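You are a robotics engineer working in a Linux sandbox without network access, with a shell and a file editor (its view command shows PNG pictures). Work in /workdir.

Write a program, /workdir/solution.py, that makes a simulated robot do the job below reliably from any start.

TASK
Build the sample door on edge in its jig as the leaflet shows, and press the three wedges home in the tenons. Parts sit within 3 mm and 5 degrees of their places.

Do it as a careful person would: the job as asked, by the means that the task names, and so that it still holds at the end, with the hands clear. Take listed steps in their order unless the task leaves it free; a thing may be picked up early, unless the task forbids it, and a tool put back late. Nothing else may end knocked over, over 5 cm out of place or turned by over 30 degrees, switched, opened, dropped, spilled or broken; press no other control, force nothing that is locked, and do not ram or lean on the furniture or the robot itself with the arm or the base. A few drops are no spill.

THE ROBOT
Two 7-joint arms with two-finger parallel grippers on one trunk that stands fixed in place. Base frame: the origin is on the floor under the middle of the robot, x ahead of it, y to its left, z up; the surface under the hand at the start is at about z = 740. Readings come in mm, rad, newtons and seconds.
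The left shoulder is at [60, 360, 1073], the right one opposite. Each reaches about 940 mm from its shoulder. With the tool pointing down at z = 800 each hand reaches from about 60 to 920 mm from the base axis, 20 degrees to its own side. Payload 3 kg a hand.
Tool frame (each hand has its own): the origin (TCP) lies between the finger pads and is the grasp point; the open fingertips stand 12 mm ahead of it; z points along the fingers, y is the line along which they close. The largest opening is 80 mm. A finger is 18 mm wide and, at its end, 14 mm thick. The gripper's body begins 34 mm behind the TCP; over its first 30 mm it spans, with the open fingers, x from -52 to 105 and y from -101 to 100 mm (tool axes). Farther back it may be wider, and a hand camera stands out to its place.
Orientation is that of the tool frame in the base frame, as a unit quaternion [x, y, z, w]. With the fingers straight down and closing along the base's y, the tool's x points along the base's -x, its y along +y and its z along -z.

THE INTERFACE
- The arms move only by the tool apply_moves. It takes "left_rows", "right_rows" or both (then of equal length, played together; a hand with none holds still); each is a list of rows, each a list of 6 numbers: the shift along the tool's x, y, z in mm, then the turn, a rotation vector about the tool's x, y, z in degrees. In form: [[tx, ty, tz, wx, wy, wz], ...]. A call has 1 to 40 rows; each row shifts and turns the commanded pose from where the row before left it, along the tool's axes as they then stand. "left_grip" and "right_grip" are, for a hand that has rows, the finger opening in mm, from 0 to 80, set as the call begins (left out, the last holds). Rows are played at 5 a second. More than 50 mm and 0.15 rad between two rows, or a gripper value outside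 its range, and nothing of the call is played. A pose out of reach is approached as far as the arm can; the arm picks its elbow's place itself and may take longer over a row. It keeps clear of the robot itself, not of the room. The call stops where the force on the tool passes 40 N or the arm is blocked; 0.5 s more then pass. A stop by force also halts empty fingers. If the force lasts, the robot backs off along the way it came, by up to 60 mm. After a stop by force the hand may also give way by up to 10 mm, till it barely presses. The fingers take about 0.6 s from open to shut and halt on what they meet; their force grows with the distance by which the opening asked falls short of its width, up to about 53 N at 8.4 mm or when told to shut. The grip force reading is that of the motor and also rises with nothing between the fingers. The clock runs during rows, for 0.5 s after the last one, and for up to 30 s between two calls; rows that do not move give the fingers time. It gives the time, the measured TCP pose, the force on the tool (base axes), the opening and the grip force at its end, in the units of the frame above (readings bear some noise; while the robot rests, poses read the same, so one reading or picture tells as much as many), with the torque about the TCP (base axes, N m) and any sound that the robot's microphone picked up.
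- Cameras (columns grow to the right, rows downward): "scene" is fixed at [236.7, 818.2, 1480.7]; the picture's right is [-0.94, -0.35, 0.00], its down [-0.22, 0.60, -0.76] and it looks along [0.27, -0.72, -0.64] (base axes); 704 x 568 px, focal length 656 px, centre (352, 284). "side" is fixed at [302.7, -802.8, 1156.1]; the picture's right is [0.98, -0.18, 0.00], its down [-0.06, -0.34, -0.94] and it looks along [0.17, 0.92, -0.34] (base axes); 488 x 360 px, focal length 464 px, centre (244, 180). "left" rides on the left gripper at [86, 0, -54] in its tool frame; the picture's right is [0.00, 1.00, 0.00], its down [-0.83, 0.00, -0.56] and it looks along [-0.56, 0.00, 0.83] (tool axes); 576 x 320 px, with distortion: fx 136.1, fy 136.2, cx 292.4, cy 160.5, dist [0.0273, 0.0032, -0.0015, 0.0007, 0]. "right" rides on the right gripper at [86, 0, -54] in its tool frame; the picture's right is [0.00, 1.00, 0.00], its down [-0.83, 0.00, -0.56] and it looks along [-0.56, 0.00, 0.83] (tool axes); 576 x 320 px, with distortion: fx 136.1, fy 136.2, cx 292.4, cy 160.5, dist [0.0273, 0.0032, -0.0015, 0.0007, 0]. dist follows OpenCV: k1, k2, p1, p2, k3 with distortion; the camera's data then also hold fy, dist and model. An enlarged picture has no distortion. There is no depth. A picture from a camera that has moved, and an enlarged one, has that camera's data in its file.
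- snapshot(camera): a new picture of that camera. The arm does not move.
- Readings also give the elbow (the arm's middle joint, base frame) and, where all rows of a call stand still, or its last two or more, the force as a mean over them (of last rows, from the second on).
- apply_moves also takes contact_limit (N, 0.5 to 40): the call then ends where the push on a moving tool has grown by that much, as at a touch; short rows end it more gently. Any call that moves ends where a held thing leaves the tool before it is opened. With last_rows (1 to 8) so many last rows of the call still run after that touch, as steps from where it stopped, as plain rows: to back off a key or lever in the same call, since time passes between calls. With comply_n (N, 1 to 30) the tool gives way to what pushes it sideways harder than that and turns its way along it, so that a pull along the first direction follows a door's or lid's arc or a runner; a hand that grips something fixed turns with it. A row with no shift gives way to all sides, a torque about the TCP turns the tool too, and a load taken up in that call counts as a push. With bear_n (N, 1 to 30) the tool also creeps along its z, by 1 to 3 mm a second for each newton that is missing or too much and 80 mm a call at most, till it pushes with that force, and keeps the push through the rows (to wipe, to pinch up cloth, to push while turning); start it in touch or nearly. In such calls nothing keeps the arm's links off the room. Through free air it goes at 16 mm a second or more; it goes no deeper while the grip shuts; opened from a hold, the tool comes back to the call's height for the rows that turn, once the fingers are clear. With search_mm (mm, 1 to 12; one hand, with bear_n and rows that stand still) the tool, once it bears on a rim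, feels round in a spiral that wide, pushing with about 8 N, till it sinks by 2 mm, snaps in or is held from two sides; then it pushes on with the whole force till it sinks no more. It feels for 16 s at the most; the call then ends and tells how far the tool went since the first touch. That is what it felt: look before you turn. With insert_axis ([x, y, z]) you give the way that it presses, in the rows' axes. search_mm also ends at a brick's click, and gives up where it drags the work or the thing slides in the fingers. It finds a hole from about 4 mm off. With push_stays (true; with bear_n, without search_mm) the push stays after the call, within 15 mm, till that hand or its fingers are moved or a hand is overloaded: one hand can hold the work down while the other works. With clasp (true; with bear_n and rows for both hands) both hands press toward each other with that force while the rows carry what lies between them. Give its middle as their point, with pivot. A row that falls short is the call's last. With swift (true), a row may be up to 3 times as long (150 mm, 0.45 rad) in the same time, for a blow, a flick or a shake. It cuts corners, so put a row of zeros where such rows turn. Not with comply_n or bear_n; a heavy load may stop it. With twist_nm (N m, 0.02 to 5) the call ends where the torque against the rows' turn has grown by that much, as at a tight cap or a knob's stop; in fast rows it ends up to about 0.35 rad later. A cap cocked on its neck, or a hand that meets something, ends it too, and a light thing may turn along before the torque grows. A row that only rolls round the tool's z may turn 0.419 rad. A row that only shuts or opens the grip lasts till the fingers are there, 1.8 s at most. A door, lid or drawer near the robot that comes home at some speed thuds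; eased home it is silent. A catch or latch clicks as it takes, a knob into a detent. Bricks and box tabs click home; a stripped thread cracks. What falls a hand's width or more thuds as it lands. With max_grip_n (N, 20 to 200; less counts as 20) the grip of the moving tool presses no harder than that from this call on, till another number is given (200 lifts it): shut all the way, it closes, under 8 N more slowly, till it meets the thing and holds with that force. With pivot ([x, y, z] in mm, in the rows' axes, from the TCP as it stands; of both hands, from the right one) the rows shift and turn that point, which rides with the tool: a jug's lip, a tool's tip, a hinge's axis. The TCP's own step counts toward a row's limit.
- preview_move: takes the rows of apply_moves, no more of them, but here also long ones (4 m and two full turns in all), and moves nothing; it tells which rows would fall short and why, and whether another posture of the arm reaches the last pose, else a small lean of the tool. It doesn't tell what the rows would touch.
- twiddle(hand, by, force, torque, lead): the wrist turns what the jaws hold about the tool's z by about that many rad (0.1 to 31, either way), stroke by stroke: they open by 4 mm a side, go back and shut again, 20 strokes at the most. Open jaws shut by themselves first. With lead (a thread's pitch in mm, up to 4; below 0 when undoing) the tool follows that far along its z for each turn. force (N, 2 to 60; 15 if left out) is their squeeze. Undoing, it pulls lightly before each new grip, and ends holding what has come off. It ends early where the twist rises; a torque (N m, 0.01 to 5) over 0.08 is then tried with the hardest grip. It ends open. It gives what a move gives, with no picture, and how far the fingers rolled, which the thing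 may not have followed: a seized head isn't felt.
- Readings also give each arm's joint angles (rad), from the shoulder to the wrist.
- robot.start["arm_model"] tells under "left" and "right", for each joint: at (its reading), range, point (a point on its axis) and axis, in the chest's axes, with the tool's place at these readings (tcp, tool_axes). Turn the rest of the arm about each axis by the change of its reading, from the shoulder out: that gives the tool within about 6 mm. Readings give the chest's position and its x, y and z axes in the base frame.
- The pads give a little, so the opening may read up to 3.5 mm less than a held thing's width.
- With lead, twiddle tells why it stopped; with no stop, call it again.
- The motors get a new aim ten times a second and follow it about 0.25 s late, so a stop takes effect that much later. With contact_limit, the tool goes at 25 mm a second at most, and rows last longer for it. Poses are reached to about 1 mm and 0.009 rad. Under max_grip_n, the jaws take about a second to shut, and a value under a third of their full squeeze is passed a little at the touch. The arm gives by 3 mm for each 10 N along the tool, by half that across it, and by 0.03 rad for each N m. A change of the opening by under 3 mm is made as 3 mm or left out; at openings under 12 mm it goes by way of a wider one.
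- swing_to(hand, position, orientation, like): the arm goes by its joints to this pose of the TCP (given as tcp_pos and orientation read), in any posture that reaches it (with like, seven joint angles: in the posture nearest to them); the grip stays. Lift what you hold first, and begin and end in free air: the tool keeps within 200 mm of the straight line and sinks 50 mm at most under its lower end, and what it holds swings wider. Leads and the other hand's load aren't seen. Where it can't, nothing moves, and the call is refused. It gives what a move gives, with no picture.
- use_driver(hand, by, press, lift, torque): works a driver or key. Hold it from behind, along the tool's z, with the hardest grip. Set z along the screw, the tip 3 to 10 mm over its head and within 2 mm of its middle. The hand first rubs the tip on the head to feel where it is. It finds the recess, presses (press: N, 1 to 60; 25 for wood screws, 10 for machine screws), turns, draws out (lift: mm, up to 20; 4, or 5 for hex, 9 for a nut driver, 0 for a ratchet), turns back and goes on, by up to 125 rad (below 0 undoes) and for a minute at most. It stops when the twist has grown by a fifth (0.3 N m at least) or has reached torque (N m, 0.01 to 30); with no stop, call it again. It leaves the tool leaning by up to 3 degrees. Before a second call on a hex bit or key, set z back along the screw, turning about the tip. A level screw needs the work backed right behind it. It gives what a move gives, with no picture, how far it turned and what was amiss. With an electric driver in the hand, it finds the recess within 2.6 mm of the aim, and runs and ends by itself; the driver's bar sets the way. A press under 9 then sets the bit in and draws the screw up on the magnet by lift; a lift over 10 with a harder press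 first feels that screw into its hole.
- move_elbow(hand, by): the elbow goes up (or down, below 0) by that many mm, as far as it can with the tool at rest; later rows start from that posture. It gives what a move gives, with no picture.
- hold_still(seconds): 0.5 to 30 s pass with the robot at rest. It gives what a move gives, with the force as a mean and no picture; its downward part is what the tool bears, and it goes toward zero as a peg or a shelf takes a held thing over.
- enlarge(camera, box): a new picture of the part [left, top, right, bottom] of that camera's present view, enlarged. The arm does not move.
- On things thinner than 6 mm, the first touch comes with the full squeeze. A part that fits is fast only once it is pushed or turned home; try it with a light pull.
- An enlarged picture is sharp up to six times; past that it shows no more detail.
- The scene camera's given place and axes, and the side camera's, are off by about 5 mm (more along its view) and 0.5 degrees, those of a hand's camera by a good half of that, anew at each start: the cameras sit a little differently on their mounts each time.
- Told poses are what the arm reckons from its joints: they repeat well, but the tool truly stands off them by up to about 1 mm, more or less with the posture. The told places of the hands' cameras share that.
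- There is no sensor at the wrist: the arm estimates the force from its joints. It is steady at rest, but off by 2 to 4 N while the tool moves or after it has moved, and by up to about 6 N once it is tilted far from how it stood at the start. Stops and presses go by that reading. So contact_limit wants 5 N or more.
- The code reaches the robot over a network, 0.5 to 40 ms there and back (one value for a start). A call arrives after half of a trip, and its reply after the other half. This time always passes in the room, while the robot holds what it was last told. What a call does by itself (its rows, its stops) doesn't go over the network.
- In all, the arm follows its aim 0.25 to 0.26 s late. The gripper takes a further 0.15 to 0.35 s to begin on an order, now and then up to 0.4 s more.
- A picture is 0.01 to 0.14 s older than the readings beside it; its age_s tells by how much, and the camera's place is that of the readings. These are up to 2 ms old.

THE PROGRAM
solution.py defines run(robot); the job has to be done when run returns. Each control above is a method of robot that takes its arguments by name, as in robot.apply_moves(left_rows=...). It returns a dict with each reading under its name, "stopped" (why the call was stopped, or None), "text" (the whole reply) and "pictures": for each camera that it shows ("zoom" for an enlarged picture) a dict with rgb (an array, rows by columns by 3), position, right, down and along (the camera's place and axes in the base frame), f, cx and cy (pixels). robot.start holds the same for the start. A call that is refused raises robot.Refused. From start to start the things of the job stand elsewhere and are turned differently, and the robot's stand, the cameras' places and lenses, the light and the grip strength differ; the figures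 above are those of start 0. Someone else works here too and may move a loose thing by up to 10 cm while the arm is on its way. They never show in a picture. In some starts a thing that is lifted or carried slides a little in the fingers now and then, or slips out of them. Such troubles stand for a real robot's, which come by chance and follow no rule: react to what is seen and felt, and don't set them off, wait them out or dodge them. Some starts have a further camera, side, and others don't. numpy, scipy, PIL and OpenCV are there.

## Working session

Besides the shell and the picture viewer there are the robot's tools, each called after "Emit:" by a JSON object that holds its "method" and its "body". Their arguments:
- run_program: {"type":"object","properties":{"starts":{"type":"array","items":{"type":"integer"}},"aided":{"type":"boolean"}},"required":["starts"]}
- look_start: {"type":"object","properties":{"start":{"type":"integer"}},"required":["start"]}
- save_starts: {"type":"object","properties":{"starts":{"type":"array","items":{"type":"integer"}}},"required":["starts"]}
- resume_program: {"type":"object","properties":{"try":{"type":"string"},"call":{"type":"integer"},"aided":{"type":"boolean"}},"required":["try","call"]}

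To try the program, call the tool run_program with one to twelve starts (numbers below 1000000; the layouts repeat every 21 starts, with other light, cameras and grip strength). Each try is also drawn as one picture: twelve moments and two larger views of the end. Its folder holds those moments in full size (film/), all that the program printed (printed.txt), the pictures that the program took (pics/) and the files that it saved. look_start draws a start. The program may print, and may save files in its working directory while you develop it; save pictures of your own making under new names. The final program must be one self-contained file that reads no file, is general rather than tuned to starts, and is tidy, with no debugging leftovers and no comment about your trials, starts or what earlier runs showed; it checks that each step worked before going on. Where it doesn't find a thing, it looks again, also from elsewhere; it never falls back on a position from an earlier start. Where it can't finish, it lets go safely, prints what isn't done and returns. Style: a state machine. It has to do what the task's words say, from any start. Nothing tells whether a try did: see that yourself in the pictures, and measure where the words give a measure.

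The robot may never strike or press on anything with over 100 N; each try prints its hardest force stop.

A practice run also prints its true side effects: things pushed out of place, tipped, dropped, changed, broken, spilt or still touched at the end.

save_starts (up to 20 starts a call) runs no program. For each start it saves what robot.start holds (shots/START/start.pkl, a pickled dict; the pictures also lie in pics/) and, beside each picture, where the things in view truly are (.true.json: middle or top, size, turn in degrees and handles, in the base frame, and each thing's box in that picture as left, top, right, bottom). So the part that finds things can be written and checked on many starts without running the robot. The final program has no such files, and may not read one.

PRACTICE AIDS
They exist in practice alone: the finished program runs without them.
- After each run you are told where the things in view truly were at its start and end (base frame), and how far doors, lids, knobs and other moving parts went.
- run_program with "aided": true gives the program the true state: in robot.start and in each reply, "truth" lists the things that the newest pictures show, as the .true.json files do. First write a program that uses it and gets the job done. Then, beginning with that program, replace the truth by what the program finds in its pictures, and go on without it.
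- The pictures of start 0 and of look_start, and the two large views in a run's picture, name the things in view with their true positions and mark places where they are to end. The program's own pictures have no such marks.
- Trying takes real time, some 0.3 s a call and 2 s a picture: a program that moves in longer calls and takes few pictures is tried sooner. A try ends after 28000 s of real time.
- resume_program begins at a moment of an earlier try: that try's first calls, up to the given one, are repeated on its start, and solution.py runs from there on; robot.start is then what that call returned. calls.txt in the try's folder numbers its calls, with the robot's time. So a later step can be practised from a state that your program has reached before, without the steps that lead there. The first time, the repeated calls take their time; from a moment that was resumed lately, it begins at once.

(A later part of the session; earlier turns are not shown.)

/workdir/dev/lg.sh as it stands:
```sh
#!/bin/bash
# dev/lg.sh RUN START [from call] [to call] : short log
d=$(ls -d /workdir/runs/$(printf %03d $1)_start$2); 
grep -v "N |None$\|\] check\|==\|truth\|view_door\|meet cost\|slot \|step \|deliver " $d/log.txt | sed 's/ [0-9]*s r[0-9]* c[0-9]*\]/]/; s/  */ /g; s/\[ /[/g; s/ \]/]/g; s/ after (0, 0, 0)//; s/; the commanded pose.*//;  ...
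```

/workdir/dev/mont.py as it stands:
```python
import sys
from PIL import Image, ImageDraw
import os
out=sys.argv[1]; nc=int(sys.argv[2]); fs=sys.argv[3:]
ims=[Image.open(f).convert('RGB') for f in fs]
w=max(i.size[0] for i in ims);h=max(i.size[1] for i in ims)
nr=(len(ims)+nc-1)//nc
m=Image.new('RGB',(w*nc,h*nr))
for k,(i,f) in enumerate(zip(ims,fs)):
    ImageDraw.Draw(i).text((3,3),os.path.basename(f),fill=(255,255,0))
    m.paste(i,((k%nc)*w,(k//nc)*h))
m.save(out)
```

```bash
cd /workdir && dev/lg.sh 18 0 400 | head -150
```

```text
[405] grip lock stile q 0.70 opening 22.0 change [0.07 -0.41 -0.05 -0.09 0.06 0.03] #066
[405] line_up lock stile 0.0 right error [0.38 -0.89 -0.14 0.02 0.02 0.07] #067
[406] entered 0 None at [-0.4 0.08 0.02 -0.1 -0.22 -0.02] force [0.1 -2.5 -0.2]
[407] lowered drop 0.0 at [-0.58 -0.98 -0.31 -0.14 0.02 0.02] force [-0.4 -0.4 9.4]
[414] fetch wedge at [515.1 425.82 762.53] left cost 0.4 grasp [0. 0. 15.] z [-0. 0. -1.] width 8.6 opening 34.6
[419] confirm wedge q 0.56 moved [1.9 0.5] #069
[425] grip wedge q 0.44 after (16, 8, 30) opening 7.8 change [1.01 -0.58 7.69 -0.09 -13.81 -0.1] #070
[429] grip wedge q 0.42 after (16, 8, 30) opening 7.8 change [0.14 0.28 0.1 -0.06 0. 0.] #071
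[429] line_up wedge 132.0 left error [-0.07 1.62 -0.15 0.29 0. 0.15] #072
[430] entered 0 None at [-0.04 0.19 0.47 0.05 -0.01 0.13] force [-1.9 -2.7 -0.2]
[431] > apply_moves stopped in row 4 (left hand): the force on the tool changed by as much as was asked
[431] lowered drop 0.0 at [2.32 0.69 -9.7 0.16 0.08 -0.11] force [-1.5 -1.9 0.8]
[433] > apply_moves  stopped in row 6 (left hand): the force on the tool passed its limit at 42 N (the readings are from after the stop)
[433] pressed at [-1.9 4.1 -7.96 -0.81 0.26 -0.14] force [-0.2 -2.5 4.9]
[437] grip wedge q 0.41 after (16, 8, 30) opening 7.8 change [-0.56 -0.26 -3.03 0.24 10.02 -0.01] #073
[437] line_up wedge 132.0 left error [0.32 1.46 -0.31 0.25 -0.03 0.13] #074
[440] grip wedge q 0.45 after (16, 8, 30) opening 7.8 change [-15.26 0.13 -0.5 -0.04 31.82 0.02] #075
[440] line_up wedge 132.0 left error [0.49 1.36 -0.57 0.28 -0.06 0.16] #076
[445] pass_on q 0.49 moved [2.3 0.2] #077
[453] grip wedge q 0.46 opening 7.5 change [1.08 -0.99 -0.07 -0.35 -3.43 0.4] #078
[459] pass_on q 0.30 moved [0.6 0.3] #079
[460] grip wedge q 0.47 opening 7.5 change [-0.04 0.14 0.09 -0.07 -0.02 0.19] #080
[464] pass_on q 0.33 moved [0.8 0.2] #081
[465] grip wedge q 0.50 opening 7.5 change [-0.31 -0. 1.98 -0.04 -3.38 0.18] #082
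[469] pass_on q 0.36 moved [1.1 0.2] #083
[476] grip wedge q 0.42 after (16, 8, 30) opening 7.8 change [2.58 -0.63 0.84 -0.27 -9.36 -0.02] #084
[479] > apply_moves  stopped in row 4 (left hand): the force on the tool changed by as much as was asked
[513] found wedge 0.34 [435.78 -504.35 777.33] [-0.19 0.98 -0.]
[513] missing ['wedge']
[549] found wedge 0.33 [561.47 -501. 807.4] [0.12 -0.93 0.35]
[549] missing ['wedge']
[549] fetch wedge at [562.95 425.62 762.85] left cost 0.4 grasp [0. 0. 15.] z [0.01 0. -1.] width 8.6 opening 34.6
[554] confirm wedge q 0.59 moved [1.4 0.2] #085
[560] grip wedge q 0.44 after (16, 8, 30) opening 7.8 change [4.37 -0.07 5.87 0.08 -16.26 0.] #086
[564] grip wedge q 0.46 after (-8, 0, 12) opening 7.8 change [-6.98 -0.25 -3.76 -0.16 16.63 -0.17] #087
[564] line_up wedge 132.0 left error [0.34 1.74 0.06 0.28 -0.04 0.14] #088
[567] grip wedge q 0.53 opening 7.8 change [-0.08 -0.32 -0.13 -0.07 -0.04 -0.03] #089
[567] line_up wedge 132.0 left error [0.57 1.17 -0.48 0.28 -0.05 0.21] #090
[568] entered 1 None at [-0.72 0.25 -0.01 -0.04 0.25 -0.37] force [-1.4 -1.7 0.8]
[569] lowered drop 0.0 at [-0.55 1.03 -0.48 -0.2 0.07 -0.12] force [-0.8 -1. 13.]
[570] > apply_moves heard: snap  |snap
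[570] pressed at [-1.02 3.44 0.7 -0.52 0.07 -0.12] force [-3.3 -0.4 30.9]
[576] fetch wedge at [466.57 425.24 763.43] left cost 0.6 grasp [-0. 0. 15.] z [0.01 0. -1.] width 8.6 opening 34.6
[579] confirm wedge q 0.60 moved [0.4 0.5] #092
[585] grip wedge q 0.52 opening 7.8 change [-0.13 0.83 -0.15 0.16 0.05 0.03] #093
[590] grip wedge q 0.48 opening 7.8 change [0.15 -1.54 0.17 0.06 0.02 -0.08] #094
[590] line_up wedge 0.0 left error [0.67 1.37 -0.51 0.4 -0. 0.11] #095
[591] entered 0 None at [-0.48 -0.33 -0.09 -0.27 -0.27 0.03] force [-1.5 -2. 0.8]
[592] lowered drop 0.0 at [-0.25 0.03 6.39 -0.29 -0.02 -0.03] force [-0.4 -3. 0.5]
[594] > apply_moves  stopped in row 6 (left hand): the force on the tool passed its limit at 43 N (the readings are from after the stop)
[594] pressed at [-0.24 4.13 7. -0.37 -0.1 -0.03] force [-1.4 0.4 4.]
[599] grip wedge q 0.52 opening 7.8 change [-0.09 0.21 -0.1 0.04 0.02 -0.01] #096
[599] line_up wedge 0.0 left error [0.58 1.72 -0.84 0.45 0.02 0.15] #097
[600] entered 1 None at [0.59 0.09 0.11 -0.11 -0.12 0.07] force [-0.8 -0.9 0.1]
[601] lowered drop 0.0 at [-0.47 -0.09 6.79 0.11 -0.12 -0.07] force [-0.4 -2.3 0.6]
[603] > apply_moves  stopped in row 5 (left hand): the force on the tool passed its limit at 41 N (the readings are from after the stop)
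[603] pressed at [-0.55 4.1 7.41 -0.22 -0.28 -0.07] force [-2. -1.7 1.7]
[608] grip wedge q 0.52 opening 7.8 change [0.03 -0.01 0.02 -0. 0.02 -0.01] #098
[608] line_up wedge 0.0 left error [0.19 0.85 -0.91 0.24 0.02 0.13] #099
[609] entered 2 None at [-0.76 -0.43 0.2 -0.07 -0.02 0.06] force [-0.9 -2.4 -0.3]
[610] lowered drop 0.0 at [-0.55 0.22 6.2 0.07 -0.02 -0.07] force [-2.2 -1.2 0.1]
[612] > apply_moves  stopped in row 5 (left hand): the force on the tool passed its limit at 42 N (the readings are from after the stop)
[612] pressed at [-0.33 4.61 7.43 -0.17 -0.1 -0.07] force [-1.3 -2.5 2.6]
[617] grip wedge q 0.51 opening 7.8 change [0.07 0.15 0.06 -0.05 0.03 -0.01] #100
[617] line_up wedge 0.0 left error [0.59 1.82 -1.21 0.42 0.06 0.08] #101
[618] entered 3 None at [-0.42 -0.26 0.36 0.48 -0. -0.15] force [-1. -2.1 -0.7]
[619] lowered drop 0.0 at [-0.39 0.2 6.64 0.17 0.32 0.15] force [-2. -3. 0.2]
[621] > apply_moves  stopped in row 5 (left hand): the force on the tool passed its limit at 43 N (the readings are from after the stop)
[621] pressed at [-0.68 4.5 8.05 -0.24 -0.08 0.15] force [-2. -1.6 5.9]
[626] grip wedge q 0.55 opening 7.8 change [-0.01 -0.15 -0.02 -0.06 0.03 -0.01] #102
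[626] line_up wedge 0.0 left error [0.6 1.83 -1.28 0.42 0.05 0.13] #103
[627] entered 4 None at [0.1 -0.31 0.21 0.46 -0.06 -0.09] force [-1.7 -1.9 0.7]
[628] lowered drop 0.0 at [-0.1 -0.04 5.99 0.02 -0.22 0.09] force [-0.6 -1.8 2.1]
[630] > apply_moves  stopped in row 7 (left hand): the force on the tool passed its limit at 45 N (the readings are from after the stop)
[630] pressed at [0.12 3.36 8.29 -0.06 -0.14 0.09] force [-2. -0.7 3.5]
[635] grip wedge q 0.51 opening 7.8 change [-0.04 -0.14 -0.11 -0.06 0.03 -0.] #104
[635] line_up wedge 0.0 left error [0.31 0.26 -1.42 0.12 0.07 0.06] #105
[636] entered 5 None at [-0.19 -0.5 -0.02 0.38 -0.2 -0.24] force [-2.4 -1.6 0.5]
[637] lowered drop 0.0 at [0.03 -0.39 6.51 -0.14 0.37 -0.33] force [-2.1 -1. 1.1]
[639] > apply_moves  stopped in row 6 (left hand): the force on the tool passed its limit at 43 N (the readings are from after the stop)
[639] pressed at [-0.56 3.71 7.64 -0.06 0.12 -0.33] force [-2.9 -0.8 5.5]
[640] TROUBLE the wedge does not go in
[643] grip wedge q 0.48 opening 7.8 change [0.1 0.19 0.15 0.03 -0.03 -0.01] #106
[648] grip wedge q 0.46 opening 7.8 change [0. -0.14 0.01 0.02 -0.01 -0.02] #107
[648] line_up wedge 0.0 left error [0.54 1.57 -1.33 0.4 0.07 0.11] #108
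[649] entered 0 None at [-0.57 0.16 -0.13 0.05 0.16 -0.08] force [-1.1 -1.4 0.9]
[650] lowered drop 0.0 at [0.51 0.24 6.32 -0.05 0.16 0.08] force [-1.4 -1.3 1.7]
[652] > apply_moves  stopped in row 6 (left hand): the force on the tool passed its limit at 44 N (the readings are from after the stop)
[652] pressed at [0.33 3.94 7.83 -0.38 0. 0.08] force [-4. -0.3 5.]
[657] grip wedge q 0.51 opening 7.8 change [-0.14 -0.09 -0.23 -0.07 0.05 -0.] #109
[657] line_up wedge 0.0 left error [0.5 1.65 -1.44 0.46 0.05 0.11] #110
[658] entered 1 None at [-0.17 -0.91 -0.83 0.18 -0.26 0.09] force [-2.2 -1.1 1.7]
[659] lowered drop 0.0 at [0.13 0.15 6.13 0.06 0.31 -0.09] force [-1.4 -2.6 0.8]
[661] > apply_moves  stopped in row 6 (left hand): the force on the tool passed its limit at 43 N (the readings are from after the stop)
[661] pressed at [-0.55 4.76 7.73 -0.34 0.07 -0.09] force [-3. -1.1 3.2]
[666] grip wedge q 0.54 opening 7.8 change [0.08 0.1 0.12 -0.05 -0.01 0.] #111
[666] line_up wedge 0.0 left error [0.22 1.58 -1.06 0.43 0.06 0.09] #112
[667] entered 2 None at [0.08 -0.25 -0.15 -0.2 0.12 0.07] force [-2.4 -1. 1.]
[668] lowered drop 0.0 at [-0.12 0.02 6.76 -0.45 -0.2 -0.07] force [-0.7 -1.9 1.]
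[670] > apply_moves  stopped in row 6 (left hand): the force on the tool passed its limit at 44 N (the readings are from after the stop)
[670] pressed at [-0.01 3.62 7.65 -0.69 -0.12 -0.07] force [-2.1 -0.4 4.2]
[675] grip wedge q 0.51 opening 7.8 change [0.07 -0.07 0.09 -0.07 0. -0.01] #113
[675] line_up wedge 0.0 left error [0.44 0.25 -1.02 0.14 0.03 0.05] #114
[676] entered 3 None at [-0.01 -0.19 -0.46 0.31 0.25 0.04] force [-3.6 -0.7 0.2]
[677] lowered drop 0.0 at [0.45 -0.33 6.16 0.1 0.17 0.12] force [-1.3 -0.9 1.4]
[679] > apply_moves  stopped in row 6 (left hand): the force on the tool passed its limit at 43 N (the readings are from after the stop)
[679] pressed at [-0.34 3.67 7.47 -0.23 0.01 -0.04] force [-2.9 -0.3 4.5]
[684] grip wedge q 0.53 opening 7.8 change [0.11 0.02 0.14 0. -0.04 -0.01] #115
[684] line_up wedge 0.0 left error [0.54 1.57 -1.15 0.4 0.08 0.1] #116
[685] entered 4 None at [0.34 -0.24 0.02 -0.08 -0.34 -0.15] force [-2.7 -1.8 0.3]
[686] lowered drop 0.0 at [0.33 -0.01 5.88 -0.24 0.15 -0.17] force [-2.4 -1.6 0.5]
[688] > apply_moves  stopped in row 6 (left hand): the force on the tool passed its limit at 42 N (the readings are from after the stop)
[688] pressed at [-0.45 3.79 7.87 -0.4 -0.01 -0.17] force [-2.2 0.6 3.]
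[693] grip wedge q 0.51 opening 7.8 change [-0.19 -0.02 -0.29 -0.01 0.06 -0.01] #117
[693] line_up wedge 0.0 left error [0.52 1.73 -1.5 0.42 0.06 0.11] #118
[694] entered 5 None at [0.22 -0.33 -0.58 -0.13 -0.02 -0.36] force [-0.5 -2.1 0.6]
[695] lowered drop 0.0 at [-0.13 0.32 5.78 0.13 -0.02 -0.28] force [-1.1 -2.1 -0.3]
[697] > apply_moves  stopped in row 5 (left hand): the force on the tool passed its limit at 41 N (the readings are from after the stop)
[697] pressed at [0.09 3.22 8.18 -0.19 -0.18 -0.28] force [-3.5 -1.5 3.7]
[698] TROUBLE the wedge does not go in
[701] grip wedge q 0.47 after (0, 0, 6) opening 7.8 change [-2.31 0.24 -1.37 0.14 7.26 -0.12] #119
[706] grip wedge q 0.46 opening 7.8 change [1.77 -0.21 1.93 -0.27 -6.71 -0.04] #120
[706] line_up wedge 0.0 left error [0.3 0.63 -1.12 0.19 0.08 -0.04] #121
[710] grip wedge q 0.54 opening 7.8 change [0.04 0.09 0.09 0.03 -0.09 -0.02] #122
[710] line_up wedge 0.0 left error [0.08 0.31 -1.07 0.11 0.07 0.07] #123
[711] entered 1 None at [-0.29 -0.19 -0.26 0.05 0.04 -0.38] force [-1.3 -1.8 1.5]
[712] lowered drop 0.0 at [0.62 -0.07 6.16 -0.05 0.04 -0.26] force [-1.4 -1.9 1.7]
[714] > apply_moves  stopped in row 6 (left hand): the force on the tool passed its limit at 42 N (the readings are from after the stop)
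[714] pressed at [0.26 3.23 7.77 -0.29 0.29 -0.26] force [-2.5 -1.9 4.6]
[719] grip wedge q 0.57 opening 7.8 change [0. 0.13 -0.01 0.05 -0.04 -0.01] #124
[719] line_up wedge 0.0 left error [0.12 0.3 -1.4 0.14 0.09 0.04] #125
[720] entered 2 None at [-0.35 -0.37 -0.87 0.1 0.07 -0.09] force [-2.4 -0.5 0.5]
[721] lowered drop 0.0 at [-0.14 0.25 5.57 -0.1 0.07 0.09] force [-2.1 -1.4 0.6]
[723] > apply_moves  stopped in row 6 (left hand): the force on the tool passed its limit at 44 N (the readings are from after the stop)
[723] pressed at [0.1 3.44 8.28 -0.26 0.23 0.01] force [-0.9 -1.9 4.9]
[728] grip wedge q 0.54 opening 7.8 change [-0.22 -0.07 -0.29 0.01 0.01 -0.02] #126
[728] line_up wedge 0.0 left error [0.4 1.68 -1.34 0.4 0.04 0.11] #127
[729] entered 3 None at [-0.65 0.14 0.71 0.37 -0.05 -0.15] force [-2.1 -2.1 0.5]
[730] lowered drop 0.0 at [-0.09 0.36 6.68 0.04 -0.13 0.32] force [-1.6 -1.7 0.9]
[732] > apply_moves  stopped in row 6 (left hand): the force on the tool passed its limit at 45 N (the readings are from after the stop)
[732] pressed at [0.26 4.56 7.77 -0.28 0.03 0.32] force [-1.3 -1.3 5.1]
[737] grip wedge q 0.53 opening 7.8 change [0.22 0.01 0.29 0.03 -0.05 -0.01] #128
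[737] line_up wedge 0.0 left error [0.45 1.72 -1.21 0.43 0.06 0.09] #129
[738] entered 4 None at [-0.1 0.87 -0.44 0.29 0.29 -0.] force [-2. -1.2 1.8]
[739] lowered drop 0.0 at [0.15 0.21 5.84 0.12 0.05 0.] force [-2.6 -1.9 1.3]
[741] > apply_moves  stopped in row 6 (left hand): the force on the tool passed its limit at 42 N (the readings are from after the stop)
[741] pressed at [0.6 4.01 8.03 -0.2 0.21 -0.08] force [-1.6 -1.9 1.4]
[746] grip wedge q 0.54 opening 7.8 change [0.02 0.13 0.02 0. -0.03 0.01] #130
[746] line_up wedge 0.0 left error [0.48 1.76 -1.48 0.42 0.08 0.09] #131
[747] entered 5 None at [-0.31 0.03 -1.04 -0.05 0.4 -0.18] force [-0.6 -2.1 0.6]
```

```bash
cd /workdir && dev/lg.sh 18 5 | head -80; echo; dev/lg.sh 18 13 | tail -60; nproc; free -g
```

```text
[12] bench 0.69 [655. -130. 740.] leaflet 0.94 [793. -128. 740.]
[45] found hinge stile 0.80 [593.04 -139.94 757.66] [0. -0.01 1.]
[45] found lock stile 0.74 [532.77 -62.32 757.88] [-0. 0.01 1.]
[45] found end rail 0.69 [729.85 -67.06 754.92] [0.11 0.99 -0.04]
[45] found lock rail 0.70 [749.33 -163.48 750.72] [0. -1. 0.]
[45] found lock rail 0.70 [712.33 201.88 775.46] [-0.01 -1. -0.]
[45] missing []
[45] drag end rail by [1.37 -0.58 0.] 9 deg ease -4.0 -> 1.0 right cost 0.0
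[49] confirm end rail q 0.87 moved [0.3 0.5] #001
[53] drag end rail by [1.37 -0.58 0.] 9 deg ease -5.0 -> 0.0 right cost 0.0
[57] confirm end rail q 0.87 moved [0.3 0.1] #002
[61] drag end rail by [1.37 -0.58 0.] 9 deg ease -5.0 -> 0.0 right cost 0.0
[65] confirm end rail q 0.87 moved [0.3 0.1] #003
[67] > apply_moves stopped in row 6 (right hand): the force on the tool changed by as much as was asked
[70] fetch end rail at [731.47 -68.17 755.13] right cost 1.6 grasp [0. 7. -80.] z [-0.12 0.02 -0.99] width 22.0 opening 36.0
[74] confirm end rail q 0.76 moved [1. 2.4] #004
[81] grip end rail q 0.63 opening 21.1 change [0.1 0.17 -0.01 -0.03 -0.03 0.21] #005
[84] > apply_moves stopped in row 4 (right hand): the force on the tool changed by as much as was asked
[86] drag lock rail by [-25.47 -84.76 0.] 9 deg ease -14.0 -> -2.0 right cost 0.0
[89] confirm lock rail q 0.84 moved [0.8 0.1] #006
[91] > apply_moves stopped in row 6 (right hand): the force on the tool changed by as much as was asked
[94] fetch hinge stile at [593.04 -139.94 757.66] right cost 0.0 grasp [-0. 0. 10.5] z [0.01 0. -1.] width 22.0 opening 48.0
[99] confirm hinge stile q 0.84 moved [0.9 0.3] #007
[104] > apply_moves stopped in row 3 (right hand): the held thing left the tool
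[104] TROUBLE the right hand was stopped as it rose: stopped in row 3 (right hand): the held thing left the tool
[139] found hinge stile 0.69 [569.91 -137.83 750.83] [-0. 1. -0.01]
[139] found lock stile 0.77 [532.79 -62.3 757.78] [0. -0.01 1.]
[139] found end rail 0.78 [438.8 -69.09 750.83] [0.01 1. -0.]
[139] found end rail 0.72 [724.6 -245.13 750.65] [-0.02 1. 0.]
[139] found lock rail 0.74 [712.38 201.86 775.45] [-0.01 -1. -0.]
[139] missing []
[139] fetch lock stile at [532.79 -62.3 757.78] right cost 0.7 grasp [-0. 0. 19.5] z [0.01 0. -1.] width 22.0 opening 48.0
[143] confirm lock stile q 0.81 moved [0.7 0.5] #008
[151] grip lock stile q 0.68 opening 21.6 change [-0.23 0.24 -0.19 0.14 0.04 0.13] #009
[154] > apply_moves stopped in row 4 (right hand): the force on the tool changed by as much as was asked
[156] fetch hinge stile at [569.91 -137.83 750.83] right cost 3.0 grasp [70. 10.5 0.] z [0.01 0. -1.] width 36.0 opening 50.0
[161] confirm hinge stile q 0.86 moved [0.6 0.1] #010
[169] grip hinge stile q 0.67 opening 35.5 change [-0.19 0.91 -0.24 0.1 4.51 0.05] #011
[176] pass_on q 0.76 moved [1.3 0.5] #012
[184] grip hinge stile q 0.63 opening 22.1 change [0.15 -0.08 0.41 -0.02 0.09 -0.26] #013
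[189] grip hinge stile q 0.57 opening 22.1 change [-0.21 -1.36 -0. -0.36 0.3 -0.01] #014
[189] line_up hinge stile 0.0 left error [0.98 -0.26 -0.98 0.03 -0.06 0.05] #015
[190] entered 0 None at [-0.02 0.16 0.33 -0.09 0.15 0.06] force [0.9 0. -1.7]
[191] lowered drop 0.0 at [-0.01 0.25 -0.24 -0.41 0.17 -0.14] force [-2.1 4.9 9.1]
[197] fetch lock rail at [712.38 201.86 775.45] left cost 0.9 grasp [0. -7. -10.] z [0.01 0. -1.] width 36.0 opening 62.0
[202] confirm lock rail q 0.79 moved [0.9 0.7] #017
[209] grip lock rail q 0.68 opening 35.3 change [0.14 -1.36 -0.19 -0.08 -0.02 0.] #018
[212] groove side 1 q 0.81 n 29 dark [0.66 0.7 0.74] #019
[217] groove side -1 q 0.73 n 28 dark [0.58 0.68 0.85] #020
[222] pass_on q 0.78 moved [1.6 0.2] #021
[230] grip lock rail q 0.80 opening 9.1 change [-0.5 0.57 -0.13 0.35 0.09 -0.03] #022
[235] grip lock rail q 0.79 opening 9.1 change [-0.01 -0.11 -0.1 -0.13 -0.22 -0.04] #023
[235] line_up lock rail 0.0 right error [0.46 -0.83 0.25 -0.03 -0. -0.07] #024
[236] entered 0 None at [-0.6 -0.22 0.14 -0.05 -0.16 0.13] force [-0.9 0.1 0.4]
[237] lowered drop 0.0 at [0.24 -0.86 -0.53 0.11 0. -0.13] force [-0.7 0.6 11.5]
[244] fetch end rail at [438.8 -69.09 750.83] left cost 2.7 grasp [0.99 9.45 -80.] z [0.1 -0. -1.] width 23.8 opening 37.8
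[251] confirm end rail q 0.73 moved [1.5 0.5] #026
[258] grip end rail q 0.46 after (16, 8, 30) opening 21.1 change [0.07 -0.97 0.17 0.03 0.13 0.35] #027
[262] groove side 1 q 0.79 n 36 dark [0.56 0.59 0.61] #028
[265] groove side -1 q 0.40 n 36 dark [0.05 0.07 0.09] #029
[271] pass_on q 0.70 moved [2.7 2.9] #030
[280] grip end rail q 0.76 opening 9.1 change [0.2 0.53 0.13 0.08 0.13 0.08] #031
[284] grip end rail q 0.67 opening 9.1 change [0.01 -0.45 -0.12 -0.05 -0.35 -0.11] #032
[284] line_up end rail -132.0 right error [0.24 -0.6 0.52 0.02 0.01 -0.05] #033
[285] entered 0 None at [0.75 0.47 0.17 0.53 0.17 0.24] force [-1.5 0.8 -1.7]
[286] lowered drop 0.0 at [0.08 -1.64 -0.95 -0.12 -0.24 -0.08] force [-0.5 -1.7 13.7]
[293] TROUBLE the end rail cannot be grasped
[327] found lock stile 0.75 [489.36 -159.86 757.66] [0. -0. 1.]
[327] found end rail 0.76 [724.56 -245.14 750.54] [-0.01 1. 0.]
[327] missing []
[327] TROUBLE the end rail cannot be grasped
[361] found lock stile 0.73 [489.39 -159.95 757.67] [0. -0. 1.]
[361] found end rail 0.75 [724.57 -244.97 750.64] [-0.02 1. 0.]
[361] missing []
[361] TROUBLE the end rail cannot be grasped
[361] halt

[259] groove side -1 q 0.43 n 31 dark [0.01 0.04 0.08] #031
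[264] pass_on q 0.74 moved [1.5 0.2] #032
[273] grip end rail q 0.76 opening 9.0 change [-0.26 -1.17 -0.06 -0.35 0.01 -0.17] #033
[278] grip end rail q 0.79 opening 9.0 change [-0.1 0.5 -0.15 0.1 -0.31 0.03] #034
[278] line_up end rail 132.0 right error [-0.24 -0.87 -0.05 -0.08 0. -0.1] #035
[279] entered 0 None at [0.71 -0.47 -0.09 -0.3 -0.18 0.09] force [-1.1 1. -1.6]
[280] lowered drop 0.0 at [-0.51 -0.53 -0.51 0.26 -0.06 -0.09] force [-1.4 -2.5 8.3]
[287] fetch red board at [677.8 -430.02 766.49] right cost 0.2 grasp [16. 0. 20.] z [0. -0. -1.] width 9.0 opening 35.0
[290] confirm red board q 0.60 moved [1.3 0.1] #037
[297] grip red board q 0.47 opening 8.0 change [0.29 0.15 0.15 -0.15 -0.37 0.22] #038
[302] grip red board q 0.55 opening 8.0 change [-0.14 -0.16 -0.08 -0.01 0.17 0.14] #039
[302] line_up red board -66.0 right error [-1.1 -0.86 -0.42 -0.21 0.19 0.01] #040
[303] entered 0 None at [-0.72 0.26 0.64 -0.07 0.11 0.31] force [0.2 -1.4 -0.3]
[304] lowered drop 54.0 at [0.21 -0.5 -0.31 -0.15 0.29 0.09] force [0.6 0.1 -1.8]
[311] fetch red board at [633.6 -429.95 766.61] right cost 0.2 grasp [16. 0. 20.] z [-0.01 -0. -1.] width 9.0 opening 35.0
[315] confirm red board q 0.66 moved [1.6 0.4] #042
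[322] grip red board q 0.45 after (16, 8, 30) opening 8.0 change [0.04 0.21 -0.08 -0.56 -0.25 0.11] #043
[327] grip red board q 0.47 opening 8.0 change [-0.88 -0.78 1.28 0.31 3.31 -0.26] #044
[327] line_up red board 66.0 right error [-1.35 -1.78 -0.08 -0.32 0.14 -0.02] #045
[328] entered 0 None at [-0.07 -0.48 -0.4 -0.15 -0.06 -0.11] force [0.7 1.1 0.1]
[329] lowered drop 54.0 at [0.56 -0.17 -0.25 -0.14 0.07 0.12] force [-0.5 -0.8 -0.5]
[336] fetch white board at [721.75 -430.29 766.53] right cost 0.0 grasp [16. 0. 16.5] z [-0. -0. -1.] width 9.0 opening 35.0
[340] confirm white board q 0.47 moved [1.6 0.2] #047
[347] grip white board q 0.35 after (16, 8, 30) opening 8.3 change [-0.03 -0.09 -0.08 0.24 -0.01 -0.18] #048
[353] grip white board q 0.41 after (16, 8, 30) opening 8.0 change [0.17 -0.83 0.19 0.14 -0.11 -0.19] #049
[353] line_up white board -66.0 right error [-0.64 -1.14 -0.34 -0.13 0.15 -0.11] #050
[354] entered 0 None at [-0.2 0.33 -0.37 0.21 -0.14 0.32] force [2.1 -0.4 -2.3]
[355] lowered drop 12.0 at [-0.37 0.07 -0.86 0.13 0.05 -0.23] force [0.4 -0.6 -1.6]
[363] fetch white board at [589.48 -430.33 766.84] right cost 0.4 grasp [16. 0. 23.5] z [-0. 0. -1.] width 9.0 opening 35.0
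[366] confirm white board q 0.49 moved [1. 0.8] #052
[373] grip white board q 0.42 after (16, 8, 30) opening 8.0 change [0.08 -0.15 -0.23 -0.11 -0.23 -0.14] #053
[379] grip white board q 0.42 after (16, 8, 30) opening 8.0 change [-0.06 -0.71 0.04 -0.17 0.2 -0.17] #054
[379] line_up white board 66.0 right error [-1.39 -1.21 -0.23 -0.2 0.18 -0.07] #055
[380] entered 0 None at [0.28 0.83 -0.77 0.02 0.06 0.11] force [2.2 0.2 -1.4]
[381] lowered drop 6.0 at [-0.12 0.85 0.58 0.1 -0.14 -0.11] force [0.8 -0.2 -2.5]
[388] fetch red board at [545.29 -430.19 766.71] right cost 0.1 grasp [-0. 0. 20.] z [-0.01 0. -1.] width 9.0 opening 35.0
[391] confirm red board q 0.65 moved [0.7 0.5] #057
[398] grip red board q 0.49 opening 8.0 change [0.17 -0.26 0.11 -0.06 -0.19 0.05] #058
[403] grip red board q 0.60 opening 8.0 change [0.15 -0.56 0.19 -0.18 0.02 0.09] #059
[403] line_up red board -66.0 right error [-0.75 -1.13 -0.6 -0.21 0.14 -0.04] #060
[404] entered 0 None at [0.05 -0.1 0.24 0.22 -0.02 -0.19] force [0.3 0.6 -1.4]
[405] lowered drop 0.0 at [-0.36 -1.06 -0.35 0.1 -0.02 -0.21] force [0.8 0. 10.8]
[412] fetch red board at [501.38 -430.31 766.53] right cost 0.0 grasp [-0. 0. 16.5] z [-0.01 0. -1.] width 9.0 opening 35.0
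[416] confirm red board q 0.64 moved [0.8 0.5] #062
[423] grip red board q 0.53 opening 8.3 change [0.16 -0.13 0.14 -0.2 -0.18 0.16] #063
[429] grip red board q 0.55 opening 8.0 change [0.41 -0.27 4.34 0.05 0.18 0.09] #064
[429] line_up red board 66.0 right error [-1.33 -1.08 -0.03 -0.27 0.21 -0.05] #065
[433] grip red board q 0.57 opening 8.0 change [-0.3 -0.14 -0.44 0.1 -0.09 0.05] #066
[433] line_up red board 66.0 right error [-1.54 -1.22 -0.38 -0.19 0.22 -0.11] #067
[434] entered 1 None at [-0.45 -0.28 0.24 0.11 -0.11 0.01] force [1. -0.4 -0.9]
[435] lowered drop 0.0 at [0.07 -1.37 -0.44 0.21 0.05 -0.01] force [-0.7 -0.7 10.3]
[442] fetch lock stile at [442.99 -229.78 757.23] left cost 0.0 grasp [0. 0. 3.5] z [-0. -0. -1.] width 22.0 opening 48.0
[450] confirm lock stile q 0.64 moved [0.6 0.4] #069
[458] grip lock stile q 0.29 after (16, 8, 30) opening 22.1 change [0.43 1.01 -0.17 0.35 1.02 -0.15] #070
[458] TROUBLE the lock stile cannot be made out in the fingers
[461] grip lock stile q 0.28 after (16, 8, 30) opening 22.1 change [-0.04 1.09 -0.12 0.25 0.12 -0.13] #071
[461] TROUBLE the lock stile cannot be made out in the fingers
[464] grip lock stile q 0.30 after (16, 8, 30) opening 22.1 change [-0. 1.08 -0.02 0.25 0.18 -0.11] #072
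[464] TROUBLE the lock stile cannot be made out in the fingers
[464] halt
2
               total        used        free      shared  buff/cache   available
Mem:               3           0           3           0           0           3
Swap:              0           0           0
```

View /workdir/runs/018_start13/ov/070.jpg

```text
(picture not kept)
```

View /workdir/runs/018_start0/ov/070.jpg

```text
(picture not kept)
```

```bash
cd /workdir && ls runs/018_start0 runs/018_start0/film; grep -n "truth" runs/018_start0/log.txt | tail -3 | cut -c1-1500; grep "check" runs/018_start0/log.txt | tail -32 | cut -c1-200; tail -3 runs/018_start0/log.txt; tail -3 runs/018_start13/log.txt | cut -c1-200
```

```text
runs/018_start0:
calls.txt
film
film.png
log.txt
ov
pics
printed.txt
quiet.txt
solution.py
st

runs/018_start0/film:
00_0s.png
01_51s.png
02_96s.png
03_122s.png
04_183s.png
05_266s.png
06_375s.png
07_523s.png
08_723s.png
09_847s.png
10_993s.png
11_1123s.png
256:      truth: hinge stile [556, 20, 766] z [748, 784] yaw -90 tilt 0; end rail [556, -112, 853] z [765, 942] yaw 90 tilt 0; end rail [556, 152, 853] z [765, 942] yaw -90 tilt 0; red door board [556, -47, 887] z [865, 908] yaw -90 tilt 0; red door board [556, 84, 800] z [778, 821] yaw -90 tilt 0; white door board [557, 87, 843] z [821, 865] yaw -90 tilt 0; white door board [557, -46, 843] z [821, 865] yaw -91 tilt 0; red door board [557, 87, 887] z [865, 908] yaw -90 tilt 0; red door board [556, -45, 800] z [778, 821] yaw -90 tilt 0
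282:      truth: hinge stile [556, 20, 766] z [748, 784] yaw -90 tilt 0; lock stile [556, 20, 922] z [904, 940] yaw -90 tilt 0; end rail [556, -112, 853] z [765, 942] yaw 90 tilt 0; end rail [556, 152, 853] z [765, 942] yaw -90 tilt 0; red door board [556, -47, 887] z [865, 908] yaw -90 tilt 0; red door board [556, 84, 800] z [778, 821] yaw -90 tilt 0; white door board [557, 86, 843] z [821, 865] yaw -89 tilt 0; white door board [557, -46, 843] z [821, 865] yaw -91 tilt 0; red door board [556, 85, 887] z [865, 908] yaw -90 tilt 0; red door board [556, -45, 800] z [778, 821] yaw -90 tilt 0
473:      truth: hinge stile [556, 20, 766] z [748, 784] yaw -90 tilt 0; lock stile [557, 20, 922] z [904, 940] yaw -90 tilt 0; end rail [556, -112, 853] z [765, 942] yaw 89 tilt 0; end rail [557, 152, 853] z [765, 942] yaw -90 tilt 0; red door board [556, -46, 887] z [865, 908] yaw -90 tilt 0; red door board [556, 84, 800] z [778, 821] yaw -90 tilt 0; white door board [557, 86, 843] z [821, 865] yaw -90 tilt 0; white door board [557, -46, 843] z [821, 865] yaw -91 tilt 0; red door board [557, 85, 887] z [865, 908] yaw -90 tilt 0; red door board [556, -44, 800] z [778, 821] yaw -90 tilt 0; tenon wedge [557, 152, 943] z [924, 962] yaw -90 tilt 0
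[576 813s r1028 c119] check red board 66.0 q 0.59 n 55 colour 0.98 59 off [-0.   -0.11  0.33  0.01 -0.04 -0.05]
[576 813s r1028 c119] check red board -66.0 q 0.58 n 55 colour 0.95 58 off [ 0.   -0.05  0.16  0.01  0.01  0.02]
[576 813s r1028 c119] check white board 66.0 q 0.46 n 52 colour 1.00 53 off [ 0.   -0.19  1.42  0.37  0.12  0.16]
[576 813s r1028 c119] check white board -66.0 q 0.57 n 59 colour 0.97 61 off [-0.01 -0.19  1.45  0.38 -0.3  -0.37]
[576 813s r1028 c119] check red board 66.0 q 0.62 n 25 colour 1.00 34 off [-0.   -0.32  1.13 -0.03 -0.06 -0.06]
[576 813s r1028 c120] check red board -66.0 q 0.65 n 28 colour 1.00 41 off [-0.   -0.22  0.79 -0.02 -0.05 -0.05]
[576 813s r1029 c120] check lock stile 0.0 q 0.74 n 251 colour 0.91 138 off [ 0.25 -1.3   0.16 -0.23 -0.   -0.08]
[576 813s r1029 c120] check wedge 132.0 q 0.52 n 69 colour 1.00 15 off [-0.16 -0.3   1.2   0.08 -0.04  0.04]
[791 1090s r1618 c133] check hinge stile 0.0 q 0.58 n 573 colour 0.98 368 off [-0.44 -0.3   0.25  0.01 -0.01 -0.04]
[791 1090s r1618 c134] check end rail -132.0 q 0.67 n 710 colour 0.98 368 off [-0.95 -1.17  0.29  0.59 -0.02 -0.05]
[791 1090s r1618 c134] check lock rail 0.0 q 0.26 n 615 colour 0.37 276 off [ 0.31 -1.05 -1.03  0.54  0.34 -0.14]
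[791 1090s r1619 c134] check end rail 132.0 q 0.65 n 641 colour 0.99 338 off [ 0.62  1.22  0.49 -0.49 -0.04  0.03]
[791 1090s r1619 c134] check red board 66.0 q 0.33 n 123 colour 0.80 135 off [ 0.01 -0.6   2.92  0.29 -0.06  0.07]
[791 1090s r1619 c135] check red board -66.0 q 0.26 n 166 colour 0.80 135 off [ 0.05 -1.02  3.92  0.79 -0.01 -0.07]
[791 1090s r1619 c135] check white board 66.0 q 0.44 n 114 colour 0.80 167 off [-0.62 -1.75  0.02  0.45  0.15  0.05]
[791 1090s r1619 c135] check white board -66.0 q 0.46 n 139 colour 0.75 164 off [-0.02 -1.89 -0.09  0.32 -0.17 -0.33]
[791 1090s r1620 c135] check red board 66.0 q 0.74 n 143 colour 0.89 106 off [-0.36 -1.3   0.44 -0.11  0.04 -0.14]
[791 1090s r1620 c135] check red board -66.0 q 0.69 n 101 colour 0.75 79 off [ 0.12 -1.22  0.51 -0.11 -0.11  0.09]
[791 1090s r1620 c136] check lock stile 0.0 q 0.75 n 999 colour 0.96 535 off [-0.75 -1.92  0.34  0.11 -0.   -0.04]
[791 1090s r1620 c136] check wedge 132.0 q 0.63 n 232 colour 0.96 40 off [-0.64 -1.88  0.53  0.17 -0.04 -0.01]
[825 1123s r1660 c140] check hinge stile 0.0 q 0.53 n 1239 colour 0.98 745 off [-0.61 -0.34  0.61 -0.04 -0.05  0.07]
[825 1123s r1661 c141] check end rail -132.0 q 0.64 n 1063 colour 0.99 630 off [-0.92 -1.16  0.31  0.53 -0.07  0.1 ]
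[825 1123s r1661 c141] check lock rail 0.0 q 0.24 n 1278 colour 0.38 573 off [ 1.   -1.03 -0.94  0.52  0.09 -0.25]
[825 1123s r1662 c142] check end rail 132.0 q 0.64 n 1184 colour 0.99 683 off [ 0.73  1.27  0.69 -0.4  -0.    0.1 ]
[825 1123s r1662 c142] check red board 66.0 q 0.30 n 399 colour 0.77 341 off [-0.17 -0.82  4.39  0.83  0.04  0.01]
[825 1123s r1663 c143] check red board -66.0 q 0.41 n 290 colour 0.85 314 off [ 0.07 -0.96  3.35  0.69  0.12 -0.2 ]
[825 1123s r1663 c143] check white board 66.0 q 0.41 n 359 colour 0.55 346 off [-0.8  -1.47  0.46  0.27 -0.08  0.37]
[825 1123s r1664 c144] check white board -66.0 q 0.43 n 333 colour 0.64 313 off [ 0.24 -2.07  0.37  0.37 -0.24 -0.7 ]
[825 1123s r1664 c144] check red board 66.0 q 0.70 n 212 colour 0.88 155 off [-0.   -1.02  0.81 -0.13 -0.19  0.14]
[825 1123s r1664 c144] check red board -66.0 q 0.73 n 185 colour 0.80 167 off [ 0.1  -1.35  0.65 -0.14 -0.18  0.  ]
[825 1123s r1665 c145] check lock stile 0.0 q 0.72 n 1373 colour 0.95 799 off [-0.83 -1.91  0.43  0.11 -0.02 -0.  ]
[825 1123s r1665 c145] check wedge 132.0 q 0.62 n 291 colour 0.97 52 off [-0.68 -1.84  0.58  0.2  -0.02 -0.09]
[825 1123s r1669 c149] TROUBLE no wedge is found
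[825 1123s r1669 c149] == recover
[825 1123s r1669 c149] halt
[464 676s r836 c114] TROUBLE the lock stile cannot be made out in the fingers
[464 676s r836 c114] == recover
[464 676s r836 c114] halt
```

```bash
cd /workdir && dev/lg.sh 18 0 745 | cut -c1-200 | head -40; python3 dev/mont.py /tmp/a.png 2 runs/018_start0/film/08* runs/018_start0/film/09* runs/018_start0/film/10* runs/018_start0/film/11*
```

```text
[746] grip wedge q 0.54 opening 7.8 change [0.02 0.13 0.02 0. -0.03 0.01] #130
[746] line_up wedge 0.0 left error [0.48 1.76 -1.48 0.42 0.08 0.09] #131
[747] entered 5 None at [-0.31 0.03 -1.04 -0.05 0.4 -0.18] force [-0.6 -2.1 0.6]
[748] lowered drop 0.0 at [0.13 0.57 6.24 -0.19 -0.16 0.18] force [-1.9 -2.4 1.4]
[750] > apply_moves  stopped in row 6 (left hand): the force on the tool passed its limit at 45 N (the readings are from after the stop)
[750] pressed at [0.18 4.67 8.13 -0.27 -0.08 0.18] force [-2.3 -2.8 1.8]
[751] TROUBLE the wedge does not go in
[754] grip wedge q 0.45 after (0, 8, -12) opening 7.8 change [2.19 -0.37 7.45 0.21 -14.46 -0.04] #132
[757] > apply_moves  stopped in row 2 (left hand): the force on the tool changed by as much as was asked
[791] found wedge 0.22 [426.43 -501.4 777.92] [-0.37 -0.35 0.86]
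[791] missing ['wedge', 'wedge']
[825] found wedge 0.28 [573.21 -507.74 781.73] [-0.87 -0.39 0.31]
[825] missing ['wedge', 'wedge']
[825] TROUBLE no wedge is found
[825] halt
```

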